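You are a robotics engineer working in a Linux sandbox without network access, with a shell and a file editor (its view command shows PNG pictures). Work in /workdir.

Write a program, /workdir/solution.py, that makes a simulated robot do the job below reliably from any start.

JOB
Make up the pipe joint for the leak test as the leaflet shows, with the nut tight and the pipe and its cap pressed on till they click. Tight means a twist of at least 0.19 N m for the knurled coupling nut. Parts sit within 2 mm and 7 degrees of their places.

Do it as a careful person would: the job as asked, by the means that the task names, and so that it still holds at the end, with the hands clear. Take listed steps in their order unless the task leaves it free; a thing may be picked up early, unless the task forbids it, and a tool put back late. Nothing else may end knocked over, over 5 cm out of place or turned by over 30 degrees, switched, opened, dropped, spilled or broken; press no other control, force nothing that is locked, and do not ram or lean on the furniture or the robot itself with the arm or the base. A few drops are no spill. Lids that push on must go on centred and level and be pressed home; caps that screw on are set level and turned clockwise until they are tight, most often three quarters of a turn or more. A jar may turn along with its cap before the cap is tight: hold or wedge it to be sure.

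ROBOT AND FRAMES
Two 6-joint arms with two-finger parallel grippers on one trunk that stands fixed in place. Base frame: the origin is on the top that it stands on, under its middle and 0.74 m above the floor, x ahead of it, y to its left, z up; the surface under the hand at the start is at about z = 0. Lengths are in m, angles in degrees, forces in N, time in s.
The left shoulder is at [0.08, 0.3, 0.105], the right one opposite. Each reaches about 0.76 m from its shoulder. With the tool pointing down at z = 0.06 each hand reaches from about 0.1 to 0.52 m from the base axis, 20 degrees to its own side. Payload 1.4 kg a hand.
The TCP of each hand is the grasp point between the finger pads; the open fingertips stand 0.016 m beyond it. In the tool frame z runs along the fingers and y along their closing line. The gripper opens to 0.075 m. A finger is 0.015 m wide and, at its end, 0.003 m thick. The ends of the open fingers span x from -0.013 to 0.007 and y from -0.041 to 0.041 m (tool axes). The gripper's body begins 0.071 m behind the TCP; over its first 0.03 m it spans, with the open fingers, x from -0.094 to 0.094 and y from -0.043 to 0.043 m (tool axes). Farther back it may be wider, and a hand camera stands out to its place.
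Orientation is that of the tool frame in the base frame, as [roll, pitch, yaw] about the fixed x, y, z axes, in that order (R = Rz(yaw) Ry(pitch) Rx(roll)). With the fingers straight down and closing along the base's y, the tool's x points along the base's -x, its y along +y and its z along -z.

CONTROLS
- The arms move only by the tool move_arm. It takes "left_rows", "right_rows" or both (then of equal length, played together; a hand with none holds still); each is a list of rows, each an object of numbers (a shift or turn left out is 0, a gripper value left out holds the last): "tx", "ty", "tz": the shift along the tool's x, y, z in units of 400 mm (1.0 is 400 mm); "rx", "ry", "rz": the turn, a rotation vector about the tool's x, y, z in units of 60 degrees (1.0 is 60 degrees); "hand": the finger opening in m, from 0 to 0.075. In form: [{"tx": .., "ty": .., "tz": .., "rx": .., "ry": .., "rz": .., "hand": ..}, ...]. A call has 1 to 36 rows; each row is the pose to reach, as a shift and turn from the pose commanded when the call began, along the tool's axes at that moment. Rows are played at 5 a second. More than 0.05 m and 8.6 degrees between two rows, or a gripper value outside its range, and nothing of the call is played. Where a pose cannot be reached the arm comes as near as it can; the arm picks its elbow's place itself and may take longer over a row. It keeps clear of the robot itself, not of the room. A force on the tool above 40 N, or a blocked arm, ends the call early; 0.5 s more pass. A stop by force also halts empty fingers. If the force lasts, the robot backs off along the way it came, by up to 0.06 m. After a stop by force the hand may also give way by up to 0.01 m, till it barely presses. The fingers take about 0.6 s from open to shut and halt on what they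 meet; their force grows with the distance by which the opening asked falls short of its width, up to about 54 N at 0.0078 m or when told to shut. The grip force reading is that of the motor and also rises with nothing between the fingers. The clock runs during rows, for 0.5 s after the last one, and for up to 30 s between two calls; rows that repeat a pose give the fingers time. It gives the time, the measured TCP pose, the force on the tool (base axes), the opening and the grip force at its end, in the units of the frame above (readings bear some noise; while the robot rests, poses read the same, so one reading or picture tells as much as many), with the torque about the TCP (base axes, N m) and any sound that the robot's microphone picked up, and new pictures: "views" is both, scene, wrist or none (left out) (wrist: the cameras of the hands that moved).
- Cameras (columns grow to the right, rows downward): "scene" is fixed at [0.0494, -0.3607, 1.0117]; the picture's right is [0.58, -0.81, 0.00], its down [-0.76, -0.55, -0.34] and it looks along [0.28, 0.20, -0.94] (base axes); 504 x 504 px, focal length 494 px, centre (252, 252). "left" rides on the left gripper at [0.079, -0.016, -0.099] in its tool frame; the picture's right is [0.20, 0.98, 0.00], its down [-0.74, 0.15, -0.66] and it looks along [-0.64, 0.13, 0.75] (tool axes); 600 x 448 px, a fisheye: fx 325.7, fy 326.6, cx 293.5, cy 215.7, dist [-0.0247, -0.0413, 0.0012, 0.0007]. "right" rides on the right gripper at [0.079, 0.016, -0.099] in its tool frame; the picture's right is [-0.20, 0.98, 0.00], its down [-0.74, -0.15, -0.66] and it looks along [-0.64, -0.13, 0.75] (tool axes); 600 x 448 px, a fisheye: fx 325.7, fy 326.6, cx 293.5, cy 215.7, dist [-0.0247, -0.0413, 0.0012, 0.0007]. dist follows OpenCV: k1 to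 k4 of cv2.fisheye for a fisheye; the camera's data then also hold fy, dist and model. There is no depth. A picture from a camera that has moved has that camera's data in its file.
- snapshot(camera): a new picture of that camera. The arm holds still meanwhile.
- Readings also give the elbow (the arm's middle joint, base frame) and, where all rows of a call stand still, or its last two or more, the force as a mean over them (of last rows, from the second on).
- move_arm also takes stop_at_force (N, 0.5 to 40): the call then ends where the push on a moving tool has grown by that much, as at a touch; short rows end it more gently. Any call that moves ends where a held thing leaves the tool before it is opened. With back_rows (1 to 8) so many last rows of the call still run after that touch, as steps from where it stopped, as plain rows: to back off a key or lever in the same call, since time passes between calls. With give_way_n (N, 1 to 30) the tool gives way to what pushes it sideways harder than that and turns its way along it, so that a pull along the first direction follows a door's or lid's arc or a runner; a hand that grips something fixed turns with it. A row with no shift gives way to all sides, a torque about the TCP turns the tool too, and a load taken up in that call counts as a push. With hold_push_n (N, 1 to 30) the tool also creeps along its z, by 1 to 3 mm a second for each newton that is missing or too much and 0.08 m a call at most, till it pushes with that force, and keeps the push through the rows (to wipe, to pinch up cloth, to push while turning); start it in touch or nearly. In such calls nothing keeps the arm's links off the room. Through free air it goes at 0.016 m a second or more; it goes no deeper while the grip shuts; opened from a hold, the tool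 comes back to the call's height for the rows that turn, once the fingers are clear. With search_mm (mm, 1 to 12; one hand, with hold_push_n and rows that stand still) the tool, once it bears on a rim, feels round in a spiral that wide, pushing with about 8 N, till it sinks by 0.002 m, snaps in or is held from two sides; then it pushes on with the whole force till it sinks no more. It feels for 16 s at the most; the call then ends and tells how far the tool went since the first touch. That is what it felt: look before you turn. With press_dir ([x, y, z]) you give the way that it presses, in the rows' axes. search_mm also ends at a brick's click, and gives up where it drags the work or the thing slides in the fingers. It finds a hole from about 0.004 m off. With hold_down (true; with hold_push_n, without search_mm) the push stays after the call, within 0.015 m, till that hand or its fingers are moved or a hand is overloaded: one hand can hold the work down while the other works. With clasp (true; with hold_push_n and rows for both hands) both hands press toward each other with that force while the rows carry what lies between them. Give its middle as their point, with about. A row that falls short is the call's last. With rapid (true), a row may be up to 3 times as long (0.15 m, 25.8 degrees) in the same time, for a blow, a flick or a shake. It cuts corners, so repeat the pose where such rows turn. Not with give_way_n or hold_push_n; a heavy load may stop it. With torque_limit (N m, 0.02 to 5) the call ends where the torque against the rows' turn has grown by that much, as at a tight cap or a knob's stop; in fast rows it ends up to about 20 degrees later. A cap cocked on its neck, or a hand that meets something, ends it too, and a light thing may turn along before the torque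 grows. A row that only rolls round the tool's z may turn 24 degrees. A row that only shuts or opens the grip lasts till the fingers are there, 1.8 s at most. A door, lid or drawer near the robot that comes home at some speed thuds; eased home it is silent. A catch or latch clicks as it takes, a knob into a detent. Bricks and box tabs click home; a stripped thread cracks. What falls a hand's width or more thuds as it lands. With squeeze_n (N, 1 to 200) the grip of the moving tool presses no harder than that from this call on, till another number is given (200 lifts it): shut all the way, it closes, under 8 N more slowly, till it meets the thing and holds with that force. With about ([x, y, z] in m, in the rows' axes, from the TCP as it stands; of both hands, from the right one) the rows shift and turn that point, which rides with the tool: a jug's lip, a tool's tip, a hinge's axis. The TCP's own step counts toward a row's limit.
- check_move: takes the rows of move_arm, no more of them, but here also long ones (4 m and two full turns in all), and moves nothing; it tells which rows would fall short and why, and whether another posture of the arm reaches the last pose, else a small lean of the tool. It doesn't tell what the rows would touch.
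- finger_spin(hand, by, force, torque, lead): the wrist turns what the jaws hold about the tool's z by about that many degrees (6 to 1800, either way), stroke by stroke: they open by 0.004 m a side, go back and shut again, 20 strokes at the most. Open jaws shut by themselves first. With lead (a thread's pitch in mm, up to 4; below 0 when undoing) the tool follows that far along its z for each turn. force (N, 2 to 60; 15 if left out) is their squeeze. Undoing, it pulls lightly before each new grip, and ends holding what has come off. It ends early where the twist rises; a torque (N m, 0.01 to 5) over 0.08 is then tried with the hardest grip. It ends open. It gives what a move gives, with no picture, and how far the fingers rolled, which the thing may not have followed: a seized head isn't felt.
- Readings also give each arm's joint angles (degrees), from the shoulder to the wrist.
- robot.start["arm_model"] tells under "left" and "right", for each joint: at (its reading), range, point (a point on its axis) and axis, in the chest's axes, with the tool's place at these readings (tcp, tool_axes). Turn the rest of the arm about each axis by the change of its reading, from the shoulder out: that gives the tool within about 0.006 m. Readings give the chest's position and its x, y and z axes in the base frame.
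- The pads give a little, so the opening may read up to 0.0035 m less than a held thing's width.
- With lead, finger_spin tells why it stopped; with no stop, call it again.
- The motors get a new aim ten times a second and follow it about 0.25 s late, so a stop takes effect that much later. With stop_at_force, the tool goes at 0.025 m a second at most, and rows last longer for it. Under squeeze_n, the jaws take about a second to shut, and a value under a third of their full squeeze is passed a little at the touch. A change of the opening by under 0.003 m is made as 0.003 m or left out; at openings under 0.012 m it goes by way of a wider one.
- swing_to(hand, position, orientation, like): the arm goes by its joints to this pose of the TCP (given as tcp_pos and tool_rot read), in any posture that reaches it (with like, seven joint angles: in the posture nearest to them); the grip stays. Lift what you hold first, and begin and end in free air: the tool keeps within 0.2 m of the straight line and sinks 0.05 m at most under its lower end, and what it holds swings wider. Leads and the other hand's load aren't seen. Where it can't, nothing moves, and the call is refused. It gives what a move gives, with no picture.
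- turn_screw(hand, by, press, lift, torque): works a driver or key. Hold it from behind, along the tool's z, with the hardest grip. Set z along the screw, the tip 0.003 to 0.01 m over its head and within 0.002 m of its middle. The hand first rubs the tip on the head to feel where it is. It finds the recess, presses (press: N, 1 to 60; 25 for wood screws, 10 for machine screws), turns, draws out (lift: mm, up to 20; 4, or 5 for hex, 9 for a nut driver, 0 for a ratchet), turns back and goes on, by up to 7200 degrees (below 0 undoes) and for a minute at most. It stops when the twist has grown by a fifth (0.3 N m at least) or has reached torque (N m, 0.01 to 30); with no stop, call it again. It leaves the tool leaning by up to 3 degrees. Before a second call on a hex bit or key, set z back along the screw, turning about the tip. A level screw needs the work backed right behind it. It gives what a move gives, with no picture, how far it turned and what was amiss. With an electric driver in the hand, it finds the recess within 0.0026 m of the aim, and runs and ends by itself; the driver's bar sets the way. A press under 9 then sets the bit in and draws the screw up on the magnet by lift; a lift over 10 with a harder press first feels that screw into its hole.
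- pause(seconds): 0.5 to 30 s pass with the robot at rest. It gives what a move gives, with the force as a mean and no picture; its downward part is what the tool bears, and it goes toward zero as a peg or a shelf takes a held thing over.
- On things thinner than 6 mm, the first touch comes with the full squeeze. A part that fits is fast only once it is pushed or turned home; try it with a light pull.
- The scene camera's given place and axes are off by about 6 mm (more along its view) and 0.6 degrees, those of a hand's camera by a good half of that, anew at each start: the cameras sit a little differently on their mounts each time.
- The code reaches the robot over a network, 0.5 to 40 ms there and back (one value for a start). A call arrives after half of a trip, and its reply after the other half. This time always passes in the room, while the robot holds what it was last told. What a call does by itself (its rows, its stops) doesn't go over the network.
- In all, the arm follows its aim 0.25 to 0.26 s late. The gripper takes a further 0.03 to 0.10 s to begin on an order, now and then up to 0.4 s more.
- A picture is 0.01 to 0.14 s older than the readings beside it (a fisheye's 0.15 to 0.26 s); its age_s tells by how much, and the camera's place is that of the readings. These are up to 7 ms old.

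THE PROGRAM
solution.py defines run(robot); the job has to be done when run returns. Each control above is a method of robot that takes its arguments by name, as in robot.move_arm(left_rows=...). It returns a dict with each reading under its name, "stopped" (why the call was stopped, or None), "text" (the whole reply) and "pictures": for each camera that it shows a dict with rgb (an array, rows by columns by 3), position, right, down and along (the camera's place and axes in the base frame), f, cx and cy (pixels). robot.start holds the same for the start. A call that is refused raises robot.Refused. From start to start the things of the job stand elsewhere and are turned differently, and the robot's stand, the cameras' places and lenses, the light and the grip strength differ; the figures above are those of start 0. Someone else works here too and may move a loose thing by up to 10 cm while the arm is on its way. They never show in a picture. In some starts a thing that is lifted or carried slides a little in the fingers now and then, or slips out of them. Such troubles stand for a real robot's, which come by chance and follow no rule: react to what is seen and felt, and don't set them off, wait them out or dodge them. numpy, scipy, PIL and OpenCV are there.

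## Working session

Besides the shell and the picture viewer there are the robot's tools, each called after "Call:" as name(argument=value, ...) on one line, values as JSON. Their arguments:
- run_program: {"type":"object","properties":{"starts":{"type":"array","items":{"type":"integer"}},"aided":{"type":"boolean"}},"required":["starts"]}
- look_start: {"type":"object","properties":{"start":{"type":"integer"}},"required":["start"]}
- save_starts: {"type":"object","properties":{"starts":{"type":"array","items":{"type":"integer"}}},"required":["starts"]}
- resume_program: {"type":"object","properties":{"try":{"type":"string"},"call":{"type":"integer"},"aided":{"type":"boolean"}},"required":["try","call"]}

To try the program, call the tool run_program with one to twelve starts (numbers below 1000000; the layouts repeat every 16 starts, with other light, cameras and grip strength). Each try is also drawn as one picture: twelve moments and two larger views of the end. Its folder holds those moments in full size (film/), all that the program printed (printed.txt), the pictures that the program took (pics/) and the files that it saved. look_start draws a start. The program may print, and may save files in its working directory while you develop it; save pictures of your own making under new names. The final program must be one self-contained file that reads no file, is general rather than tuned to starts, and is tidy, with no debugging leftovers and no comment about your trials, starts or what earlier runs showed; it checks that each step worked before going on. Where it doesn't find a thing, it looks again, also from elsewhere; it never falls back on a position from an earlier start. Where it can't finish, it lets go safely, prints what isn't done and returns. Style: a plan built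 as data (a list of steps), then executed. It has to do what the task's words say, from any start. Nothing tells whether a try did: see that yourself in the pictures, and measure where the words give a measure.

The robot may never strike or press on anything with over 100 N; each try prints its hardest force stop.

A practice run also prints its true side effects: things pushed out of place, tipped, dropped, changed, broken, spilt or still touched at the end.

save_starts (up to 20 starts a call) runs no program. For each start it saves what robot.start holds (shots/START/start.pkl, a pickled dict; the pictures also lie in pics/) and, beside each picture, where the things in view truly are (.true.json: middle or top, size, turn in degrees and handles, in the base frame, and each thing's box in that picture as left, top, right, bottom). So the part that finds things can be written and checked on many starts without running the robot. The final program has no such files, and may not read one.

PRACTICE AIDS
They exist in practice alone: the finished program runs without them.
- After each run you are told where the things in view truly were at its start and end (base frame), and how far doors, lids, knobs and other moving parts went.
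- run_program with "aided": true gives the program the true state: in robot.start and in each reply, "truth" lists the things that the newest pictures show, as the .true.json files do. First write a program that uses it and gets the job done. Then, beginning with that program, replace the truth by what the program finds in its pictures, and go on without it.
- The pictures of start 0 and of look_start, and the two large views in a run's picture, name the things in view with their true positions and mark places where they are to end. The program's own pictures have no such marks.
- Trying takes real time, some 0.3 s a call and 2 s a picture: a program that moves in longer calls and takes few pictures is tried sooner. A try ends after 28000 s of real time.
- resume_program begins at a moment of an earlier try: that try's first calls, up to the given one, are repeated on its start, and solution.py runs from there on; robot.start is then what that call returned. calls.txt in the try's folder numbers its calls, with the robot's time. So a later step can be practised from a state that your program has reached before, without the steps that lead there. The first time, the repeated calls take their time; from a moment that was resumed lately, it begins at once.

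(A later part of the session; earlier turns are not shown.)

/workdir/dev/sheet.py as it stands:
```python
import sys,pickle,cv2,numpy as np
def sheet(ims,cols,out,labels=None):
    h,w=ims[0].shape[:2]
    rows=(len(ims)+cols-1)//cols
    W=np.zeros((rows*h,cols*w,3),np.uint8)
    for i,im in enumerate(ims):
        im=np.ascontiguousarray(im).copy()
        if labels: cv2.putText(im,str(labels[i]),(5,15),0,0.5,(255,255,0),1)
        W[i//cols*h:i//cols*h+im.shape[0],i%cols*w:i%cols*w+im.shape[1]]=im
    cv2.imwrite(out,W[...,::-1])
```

```bash
cd /workdir; ls; ls dev; wc -l src/*; cat dev/ev2.py; cat dev/ov.py; cat dev/x16.py
```

```text
__pycache__
dev
pics
runs
shots
solution.py
src
start0
__pycache__
base.py
build.py
bundle.py
cal.py
cam.py
cov.py
errm.py
ev.py
ev2.py
fit_003_start3.pkl
fit_004_start1.pkl
fit_004_start10.pkl
fit_004_start7.pkl
fitb1.0_003_start3.pkl
fitb1.0_004_start1.pkl
fitb1.0_004_start10.pkl
fitb1.0_004_start7.pkl
fitb1.1_003_start3.pkl
fitb1.1_004_start1.pkl
fitb1.1_004_start10.pkl
fitb1.1_004_start7.pkl
fitb2.2_003_start3.pkl
fitb2.2_004_start1.pkl
fitb2.2_004_start10.pkl
fitb2.2_004_start7.pkl
harness.py
hy.py
j.py
kin.py
l2.py
lag_040_start1.pkl
lag_040_start10.pkl
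lag_040_start11.pkl
lag_040_start12.pkl
lag_040_start13.pkl
lag_040_start14.pkl
lag_040_start15.pkl
lag_040_start18.pkl
lag_040_start6.pkl
lag_040_start7.pkl
lag_040_start8.pkl
lag_040_start9.pkl
lagfit.py
ld.py
ld2.py
lg.sh
lib.py
o1.txt
o2.txt
off.py
osc.py
ov.py
p1.py
p2.py
p3.py
pc.py
pn.py
pv.py
pv2.py
pv_51_59.pkl
pv_51_60.pkl
pv_51_61.pkl
pv_51_62.pkl
pv_51_63.pkl
pv_51_64.pkl
pv_51_65.pkl
pv_51_66.pkl
pv_51_68.pkl
pv_51_69.pkl
pv_51_70.pkl
pv_52_67.pkl
r1.py
r2.py
r3.py
r4.py
raw.py
reach.py
reach2.py
rep.py
rr.py
s1.txt
s2.txt
same.py
sheet.py
sl.py
sm.py
sol.py
sol40.py
sol46.py
sol50.py
sol51.py
sol67.py
src40
src52
src65
src67
src70
st.py
t1.py
t2.py
t3.py
t4.py
t5.py
th.py
tl.py
tr.py
x1.py
x10.py
x11.py
x12.py
x13.py
x14.py
x15.py
x16.py
x2.py
x3.py
x4.py
x5.py
x6.py
x7.py
x8.py
x9.py
  114 src/a_head.py
  240 src/b_shapes.py
  269 src/c_vision.py
  196 src/d_belief.py
  171 src/e_hand.py
  223 src/f_scene.py
  402 src/g_job.py
  390 src/h_joint.py
 2005 total
import sys,re,glob
d=sorted(glob.glob('/workdir/runs/%03d_start%s'%(int(sys.argv[1].split('_')[0]),sys.argv[1].split('_')[1])))[0]
n=0;out=[]
for l in open(d+'/log.txt'):
    m=re.match(r'#(\d+)',l)
    if m:
        n=int(m[1])
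        if 'stop' in l.split(' o ')[-1] or 'out of reach' in l: out.append('[%d %s]'%(n,'reach' if 'reach' in l else 'left' if 'left the' in l else 'force'))
    elif l.startswith('====='): out.append('\n'+l.strip()[:30]+':')
    elif l.startswith('TROUBLE'): out.append(l.strip())
    elif re.match(r'  > (choose|straddle|lift|search|survey|set_down)',l):
        w=l.split();r=l.split('->')[1].strip()
        if w[1]=='search' and r=='False' and out[-1].endswith(':'): continue
        r=','.join('%.0f'%float(x) for x in re.findall(r'-?\d+\.?\d*',r.replace('float64',''))) if w[1]=='choose_grip' else r[0]
        out.append('%s%s@%d'%(w[1][:3],'('+r+')',n))
print(' '.join(out))
import sys,glob,cv2,os
from sheet import sheet
d=sorted(glob.glob('/workdir/runs/%03d_start%s'%(int(sys.argv[1].split('_')[0]),sys.argv[1].split('_')[1] if '_' in sys.argv[1] else '*')))[0]
a=sys.argv[2:];crop=False;raw=False
if a and a[0]=='c': crop=True;a=a[1:]
fs=[f'{d}/ov_{int(n):03d}.jpg' for n in a] or sorted(glob.glob(d+'/ov_*.jpg'))[-6:]
ims=[cv2.imread(f)[...,::-1] for f in fs]
if crop: sheet([i[100:500,250:650] for i in ims],4,'/workdir/pics/o.png',[os.path.basename(f) for f in fs])
else: sheet([cv2.resize(i,None,fx=.85,fy=.85,interpolation=cv2.INTER_AREA) for i in ims],2,'/workdir/pics/o.png')
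"""drop tests: x16.run PART..."""
from harness import *
import j,harness as H,zlib,sol
ARM=[None]
def T(name):
    t=H.REC.truth.get(j.SHORT.get(name,name))
    return '?' if t is None else '(%.0f %.0f %.0f t%d)'%(*np.array(t['centre'])*1e3,t['tilt'])
def patch():
    if hasattr(Hand,'_p'): return
    Hand._p=play=Hand.play
    def play2(h,poses,opening=None,**o):
        if ARM[0] is None or len(poses)<7: return play(h,poses,opening,**o)
        f,w=ARM[0];ARM[0]=None;k=max(1,int(f*len(poses))-1);rows=[]
        for i,pose in enumerate(poses[:k+2]):
            l=h.command.inv()@pose;v=np.r_[l.p/ROW_SHIFT,rotvec(l.R)/ROW_TURN]
            rows.append(dict(zip(("tx","ty","tz","rx","ry","rz"),v.tolist())))
            if i>=k: rows[-1]['hand']=min(WIDE,w+0.008)
        h.call('move_arm',right_rows=rows);h.command=h.read;h.grip(0 if w!=0.034 else 0.033)
    Hand.play=play2
def run(robot,*names):
    patch();job=j.start(robot);hand,sc=job.hand,job.scene
    rng=np.random.default_rng(zlib.crc32(np.array(robot.start['pictures']['scene']['position']).tobytes()))
    job.find_stand('stand');job.done.append('stand')
    for name in [n.replace('_',' ') for n in names]:
        test=not name.startswith('+');name=name.strip('+')
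        say('=====',name);n0=H.REC.n;H.BUDGET[0]=len(H.REC.log)+330;res='ok';fell=''
        height=(PIPE_TOP if name=='seal' else SEATS[name].mouth)+0.015
        try:
            if test:
                job.pick(name);ARM[0]=(rng.uniform(0.2,0.65),job.part.width)
                job.travel(job.aim(height));job.recover();hand.call('pause',seconds=1.5);fell=T(name);n0=H.REC.n;checkpoint(job,'d'+name[:4].strip())
                job.fetch(name,height)
            if name=='pipe': job.fit(name)
            else:
                res+=' tilt %.0f depth %.1f '%(job.held_tilt,job.depth*1e3)+T(name)+str(job.place*1e3)
                job.set_down()
        except (Trouble,RuntimeError) as e:
            H.BUDGET[0]=99999;res='FAIL %s %s'%(e,T(name));say('TROUBLE',e)
            if job.held: job.let_go()
            job.back_off()
            if name=='pipe': job.scene.drop(name);print(name,n0,fell,res);continue
        job.done.append(name);print(name,n0,fell,H.REC.n-n0,res)
    H.BUDGET[0]=99999
```

```bash
cd /workdir; cat src/a_head.py src/b_shapes.py
```

```text
"""Makes up the pipe joint with the right hand, guided by that hand's camera.

Known shapes are fitted to the edges in each picture; one least-squares fit over all pictures gives both
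the things' poses and the arm's errors. PLAN, at the end, lists the steps.
"""
import re
from collections import Counter, namedtuple
from itertools import product

import cv2
import numpy as np
from scipy import ndimage
from scipy.spatial.transform import Rotation

MM = 0.001
DEG = np.pi / 180
UP = np.array([0.0, 0.0, 1.0])


# ---------------------------------------------------------------- geometry

def unit(v):
    v = np.asarray(v, float)
    return v / np.maximum(np.linalg.norm(v, axis=-1, keepdims=True), 1e-12)


def turn(vector):
    return cv2.Rodrigues(np.array(vector, float))[0]


def rotvec(R):
    sine = np.array([R[2, 1] - R[1, 2], R[0, 2] - R[2, 0], R[1, 0] - R[0, 1]]) / 2
    size, cosine = np.linalg.norm(sine), (np.trace(R) - 1) / 2
    if cosine < -0.99:
        return Rotation.from_matrix(R).as_rotvec()
    return sine * np.arctan2(size, cosine) / max(size, 1e-12)


def from_axes(axes):
    return Rotation.from_matrix(np.array(axes, float).T).as_matrix()


def angle_between(a, b):
    return float(np.degrees(np.arccos(np.clip(unit(a) @ unit(b), -1, 1))))


def aligning(a, b):
    """The shortest turn that takes direction a to direction b."""
    return turn(unit(np.cross(a, b)) * np.radians(angle_between(a, b)))


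class Pose:
    """A place p and a turn R."""

    def __init__(self, p=(0, 0, 0), R=None):
        self.p = np.array(p, float)
        self.R = np.eye(3) if R is None else np.array(R, float)

    def __matmul__(self, other):
        return Pose(self.R @ other.p + self.p, self.R @ other.R)

    def __call__(self, points):
        return np.asarray(points, float) @ self.R.T + self.p

    def inv(self):
        return Pose(-self.R.T @ self.p, self.R.T)

    def moved(self, step):
        """Shifted by step[:3] and turned about its own origin by step[3:], in the outer axes."""
        return Pose(self.p + step[:3], turn(step[3:]) @ self.R)

    def shifted(self, shift):
        return Pose(self.p + shift, self.R)

    def minus(self, other):
        return np.concatenate([self.p - other.p, rotvec(self.R @ other.R.T)])

    @property
    def axis(self):
        return self.R[:, 2]


def hinge(point, vector):
    """A turn by a rotation vector about a point."""
    R = turn(vector)
    return Pose(point - R @ point, R)


def lever(arm):
    """Takes a small shift and turn of one point to those of a point that lies arm away on the same body."""
    x, y, z = arm
    matrix = np.eye(6)
    matrix[:3, 3:] = [[0, z, -y], [-z, 0, x], [y, -x, 0]]
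    return matrix


def twice(R):
    matrix = np.zeros((6, 6))
    matrix[:3, :3] = matrix[3:, 3:] = R
    return matrix


def circle(radius, height, count):
    phi = np.linspace(0, 2 * np.pi, count, endpoint=False)
    return np.c_[radius * np.cos(phi), radius * np.sin(phi), np.full(count, height)]


def slant(pose):
    return angle_between(pose.axis, UP)


def spread(across, up, tilt, yaw=0.001):
    """Standard deviations, given in mm and degrees, for the six ways that a thing may lie off."""
    return np.r_[np.array([across, across, up]) * MM, np.array([tilt, tilt, yaw]) * DEG]


# ---------------------------------------------------------------- shapes

# Colour channels; each reads higher on its material than on what surrounds it.
LIGHT, DARK, RED, BLUE, BRASS = range(5)
CHANNELS = np.array([[0.30, 0.50, 0.20], [-0.30, -0.50, -0.20], [0.9, -0.6, -0.3],
                     [-0.7, 0.0, 0.7], [0.5, 0.3, -0.8]], np.float32)
GAMMAS = np.array([2.1, 2.1, 1.6, 1.6, 1.6], np.float32)
CONTRAST = np.array([0.03, 0.03, 0.05, 0.05, 0.04])
PLATE_CURVES = 1000
SIGHT = 0.5


class Edges:
    """Edge points, the way along each, the way into its stronger side, its channel and its curve."""
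    FIELDS = ("point", "along", "inward", "channel", "curve", "tag")

    def __init__(self, *values):
        for name, value in zip(self.FIELDS, values):
            setattr(self, name, np.asarray(value))

    def __getitem__(self, keep):
        return Edges(*(getattr(self, name)[keep] for name in self.FIELDS))

    def __len__(self):
        return len(self.point)

    @staticmethod
    def join(parts):
        return Edges(*(np.concatenate([getattr(e, name) for e in parts]) for name in Edges.FIELDS))

    def placed(self, pose):
        return Edges(pose(self.point), self.along @ pose.R.T, self.inward @ pose.R.T,
                     self.channel, self.curve, self.tag)


class Turned:
    """A solid of revolution about z, from a closed profile that runs up its outer wall.

    A corner is (radius, height, marks) in mm. Its marks say what to look for in a picture:
    o  its circle where that is an outline,     h  the same, as the lit rim of a dark hole,
    c  its circle where it is a crease,         s  the outline of the wall up to the next corner,
    b  its circle as the foot of a brass stud,  n  circle and wall are of brass.
    """

    def __init__(self, channel, corners):
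        self.channel = channel
        self.marks = [c[2] for c in corners]
        self.rz = rz = np.array([c[:2] for c in corners], float) * MM
        self.run = unit(np.roll(rz, -1, 0) - rz)
        self.normal = np.c_[self.run[:, 1], -self.run[:, 0]]
        self.radius, self.height = rz[:, 0].max(), rz[:, 1].max()

    def span(self, pose):
        """The heights of its lowest and its highest point at that pose."""
        along, across = pose.p[2] + self.rz[:, 1] * pose.axis[2], self.rz[:, 0] * np.hypot(*pose.axis[:2])
        return (along - across).min(), (along + across).max()

    def stances(self, slants):
        """Poses in which it rests on the ground, with its middle over the origin and its axis at these slants."""
        turns = [turn(yaw * DEG * UP) @ turn([0, angle * DEG, 0])
                 for angle in slants for yaw in range(0, 360 if angle % 180 else 1, 15)]
        poses = [Pose(-R[:, 2] * self.height / 2, R) for R in turns]
        return [pose.shifted(-self.span(pose)[0] * UP) for pose in poses]

    def edges(self, eye, spacing):
        parts = []
        for i, marks in enumerate(self.marks):
            channel = BRASS if "n" in marks else self.channel
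            if set(marks) & set("ohcb"):
                parts.append(self._circle(i, marks, channel, eye, spacing))
            if "s" in marks:
                parts += self._wall(i, channel, eye, spacing)
        found = Edges.join(parts)
        return found[~self.hides(found.point + 0.15 * MM * found.tag[:, 3:], eye)]

    def _circle(self, i, marks, channel, eye, spacing):
        r, z = self.rz[i]
        phi = np.linspace(0, 2 * np.pi, max(12, int(2 * np.pi * r / spacing)), endpoint=False)
        out = np.c_[np.cos(phi), np.sin(phi), 0 * phi]

        def spun(v):
            return v[0] * out + v[1] * UP

        point = spun((r, z))
        view = unit(eye - point)
        before, after = ((spun(self.normal[k]) * view).sum(1) for k in (i - 1, i))
        crease = (before > 0) & (after > 0)
        outline = before * after < 0
        after_is_lit = self.normal[i, 1] > self.normal[i - 1, 1]
        if "b" in marks:
            keep, use_after, channels = crease, crease, np.full(len(phi), BRASS)
        else:
            keep = (outline & bool(set(marks) & set("oh"))) | (crease & ("c" in marks))
            use_after = np.where(crease, after_is_lit, after > 0)
            channels = np.where(crease | ("h" in marks), LIGHT, channel)
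        inward = np.where(use_after[:, None], spun(self.run[i]), -spun(self.run[i - 1]))
        lift = spun(unit(self.normal[i] + self.normal[i - 1]))
        tag = np.c_[np.full(len(phi), i), 0 * phi, phi, lift]
        return Edges(point, np.cross(UP, out), inward, channels, 4 * i + crease, tag)[keep]

    def _wall(self, i, channel, eye, spacing):
        a, b = self.rz[i], self.rz[(i + 1) % len(self.rz)]
        nr, nz = self.normal[i]
        reach = nr * np.hypot(eye[0], eye[1])
        lean = nr * a[0] + nz * (a[1] - eye[2])
        if abs(lean) >= abs(reach):
            return []
        count = max(1, int(np.linalg.norm(b - a) / spacing))
        share = (np.arange(count) + 0.5) / count
        rz = a + share[:, None] * (b - a)
        parts = []
        for side in (0, 1):
            phi = np.arctan2(eye[1], eye[0]) + (2 * side - 1) * np.arccos(lean / reach)
            out = np.array([np.cos(phi), np.sin(phi), 0])
            one = np.ones((count, 1))
            normal = one * (nr * out + nz * UP)
            parts.append(Edges(rz[:, :1] * out + rz[:, 1:] * UP, one * (self.run[i, 0] * out + self.run[i, 1] * UP),
                               -normal, np.full(count, channel), np.full(count, 4 * i + 2 + side),
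                               np.c_[one * i, share, one * phi, normal]))
        return parts

    def hides(self, points, eye):
        """Which of the points have this solid between them and the eye."""
        d = eye - points
        hit = np.zeros(len(points), bool)
        dd, pd, pp = (d[:, :2] ** 2).sum(1), (points[:, :2] * d[:, :2]).sum(1), (points[:, :2] ** 2).sum(1)
        with np.errstate(divide="ignore", invalid="ignore"):
            for (r0, z0), (r1, z1) in zip(self.rz, np.roll(self.rz, -1, 0)):
                if abs(z1 - z0) < 1e-5:
                    s = (z0 - points[:, 2]) / d[:, 2]
                    r2 = pp + s * (2 * pd + s * dd)
                    hit |= (s > 0) & (s < 1) & (r2 >= min(r0, r1) ** 2) & (r2 <= max(r0, r1) ** 2)
                elif max(r0, r1) > 0:
                    k = (r1 - r0) / (z1 - z0)
                    e, f = r0 + k * (points[:, 2] - z0), k * d[:, 2]
                    a, b = dd - f * f, pd - e * f
                    root = np.sqrt(b * b - a * (pp - e * e))
                    for s in ((root - b) / a, (-root - b) / a):
                        z = points[:, 2] + s * d[:, 2]
                        hit |= (s > 0) & (s < 1) & (z >= min(z0, z1)) & (z <= max(z0, z1))
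        return hit


class Plate:
    """A flat box that lies on the table; sizes in mm."""

    def __init__(self, length, width, height, channel):
        self.half = np.array([length, width]) * MM / 2
        self.height, self.channel = height * MM, channel
        self.radius = float(np.linalg.norm(self.half))

    def edges(self, eye, spacing):
        parts = []
        for i, out in enumerate(np.array([[1.0, 0, 0], [0, 1, 0], [-1, 0, 0], [0, -1, 0]])):
            along = np.cross(UP, out)
            depth, span = self.half[i % 2], self.half[1 - i % 2] - 3 * MM
            s = np.linspace(-span, span, max(4, int(span / spacing)))[:, None]
            one = np.ones_like(s)
            facing = (eye @ out - depth) / np.linalg.norm(eye - depth * out)
            if not -0.02 < facing < 0.12:
                near = facing > 0
                line = (depth + (0 if near else 0.3 * MM)) * out + s * along + self.height * UP
                parts.append(Edges(line, one * along, -one * out, np.full(len(s), LIGHT if near else self.channel),
                                   np.full(len(s), PLATE_CURVES + i), np.c_[one * i, s, one * 0, one * out]))
        return Edges.join(parts)

    def hides(self, points, eye):
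        return np.zeros(len(points), bool)


class Stand:
    """The fitting on its plate."""

    def __init__(self, plate, fitting):
        self.plate, self.fitting = plate, fitting
        self.radius, self.height = plate.radius, fitting.height

    def edges(self, eye, spacing):
        plate = self.plate.edges(eye, spacing)
        return Edges.join([plate[~self.fitting.hides(plate.point, eye)], self.fitting.edges(eye, spacing)])

    def hides(self, points, eye):
        return self.fitting.hides(points, eye)


class Fingertips:
    """The outlines of the two wide open fingertips as the hand's own camera sees them; mm in the tool frame."""

    def __init__(self, *outlines):
        parts = []
        for n, corners in enumerate(np.array(o) * MM for o in outlines):
            for i, (a, b) in enumerate(zip(corners[:-1], corners[1:])):
                count = max(1, int(np.linalg.norm((b - a)[1:]) / MM))
                points = a + (np.arange(count)[:, None] + 0.5) / count * (b - a)
                along = np.tile(unit(b - a), (count, 1))
                parts.append(Edges(points, along, np.cross(points - MOUNT.p, along), np.full(count, DARK),
                                   np.full(count, 10 * n + i), np.zeros((count, 6))))
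        self.all = Edges.join(parts)
        self.radius = self.height = 0.04

    def edges(self, eye, spacing):
        return self.all

    def hides(self, points, eye):
        return np.zeros(len(points), bool)


def torus(middle, half_width, half_height, lift):
    a = np.linspace(0, 2 * np.pi, 16, endpoint=False) + np.pi / 16
    return [(middle + half_width * np.cos(t), lift + half_height * np.sin(t), "os") for t in a]


MOUNT = Pose(np.array([79.5, 16.3, -98.2]) * MM, turn([-0.5148, -0.6325, 1.6896]))
FINGER_HULLS = [np.array(h) * MM for h in (
    [(7, 0, 17), (7, 3, 17), (-3, 0, 19), (-13, 0, 14), (-33, 0, -12), (7, 9, -12), (7, 0, -12)],
    [(7, 0, -11), (7, 9, -11), (-33, 0, -11), (-48, 0, -35), (-48, 0, -70), (8, 0, -70), (8, 29, -65), (6, 29, -46)])]
LEFT_TIP = [(5.6, -43.67, 0.8), (5.6, -40.56, 18.5), (4.6, -37.92, 18.45), (-1.35, -37.5, 18.0),
            (-5.26, -37.5, 17.2), (-9.83, -37.5, 12.8)]
RIGHT_TIP = [(-11.4, 38.8, 23.9), (-1.4, 38.42, 22.5), (4.6, 38.07, 19.85), (5.6, 40.36, 18.8), (5.6, 43.88, -1.3)]
FITTING = Turned(DARK, [(0, 21, ""), (26, 21, ""), (26, 33, ""), (19.3, 33, "s"), (20.1, 68, ""), (21.6, 68, "s"),
                        (21.1, 85, "oc"), (17.8, 84.4, "hc"), (17.5, 66, ""), (13, 66, ""), (13, 40, ""), (0, 40, "")])
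SHAPES = {
    "fingertips": Fingertips(LEFT_TIP, RIGHT_TIP),
    "stand": Stand(Plate(127.6, 127.6, 21.7, LIGHT), FITTING),
    "fitting": FITTING,
    "board": Plate(168.9, 188.9, 7.6, DARK),
    "pipe": Turned(BLUE, [(10.5, 0.5, ""), (12.6, 0.5, "os"), (12.6, 119.9, "o"), (10.9, 120.3, "hc")]),
    "seal": Turned(RED, torus(14.9, 1.9, 2.4, 3.0)),
    "thrust ring": Turned(DARK, [(13.1, 0.7, "o"), (16.75, 0.7, "os"), (16.85, 11.95, "oc"), (13.1, 11.5, "oc")]),
    "grip ring": Turned(LIGHT, [(12.7, 0.3, ""), (17.2, 0.3, "os"), (17.2, 3.4, "os"), (15.35, 13, "o"),
                                (12.7, 13, "hc")]),
    "liner": Turned(BRASS, [(7.2, 0.7, ""), (9.5, 0.7, "os"), (9.85, 25, ""), (12.2, 25, "s"), (12.2, 27, "o"),
                            (7.2, 27.1, "hc")]),
    "nut": Turned(BLUE, [(21.5, 0.5, ""), (27, 0.5, "os"), (27.2, 33.6, "os"), (19.7, 42, "o"), (13.5, 42, "hc"),
                         (13.5, 38, ""), (21.5, 28, "")]),
    "cap": Turned(DARK, [(13, 0, ""), (19.3, 0, "os"), (19.45, 31.1, "oc"), (16.4, 33.9, "o"), (4.8, 34.2, "bns"),
                         (4.1, 45.4, "on"), (0, 45.4, ""), (0, 28, ""), (13, 28, "")]),
}
```

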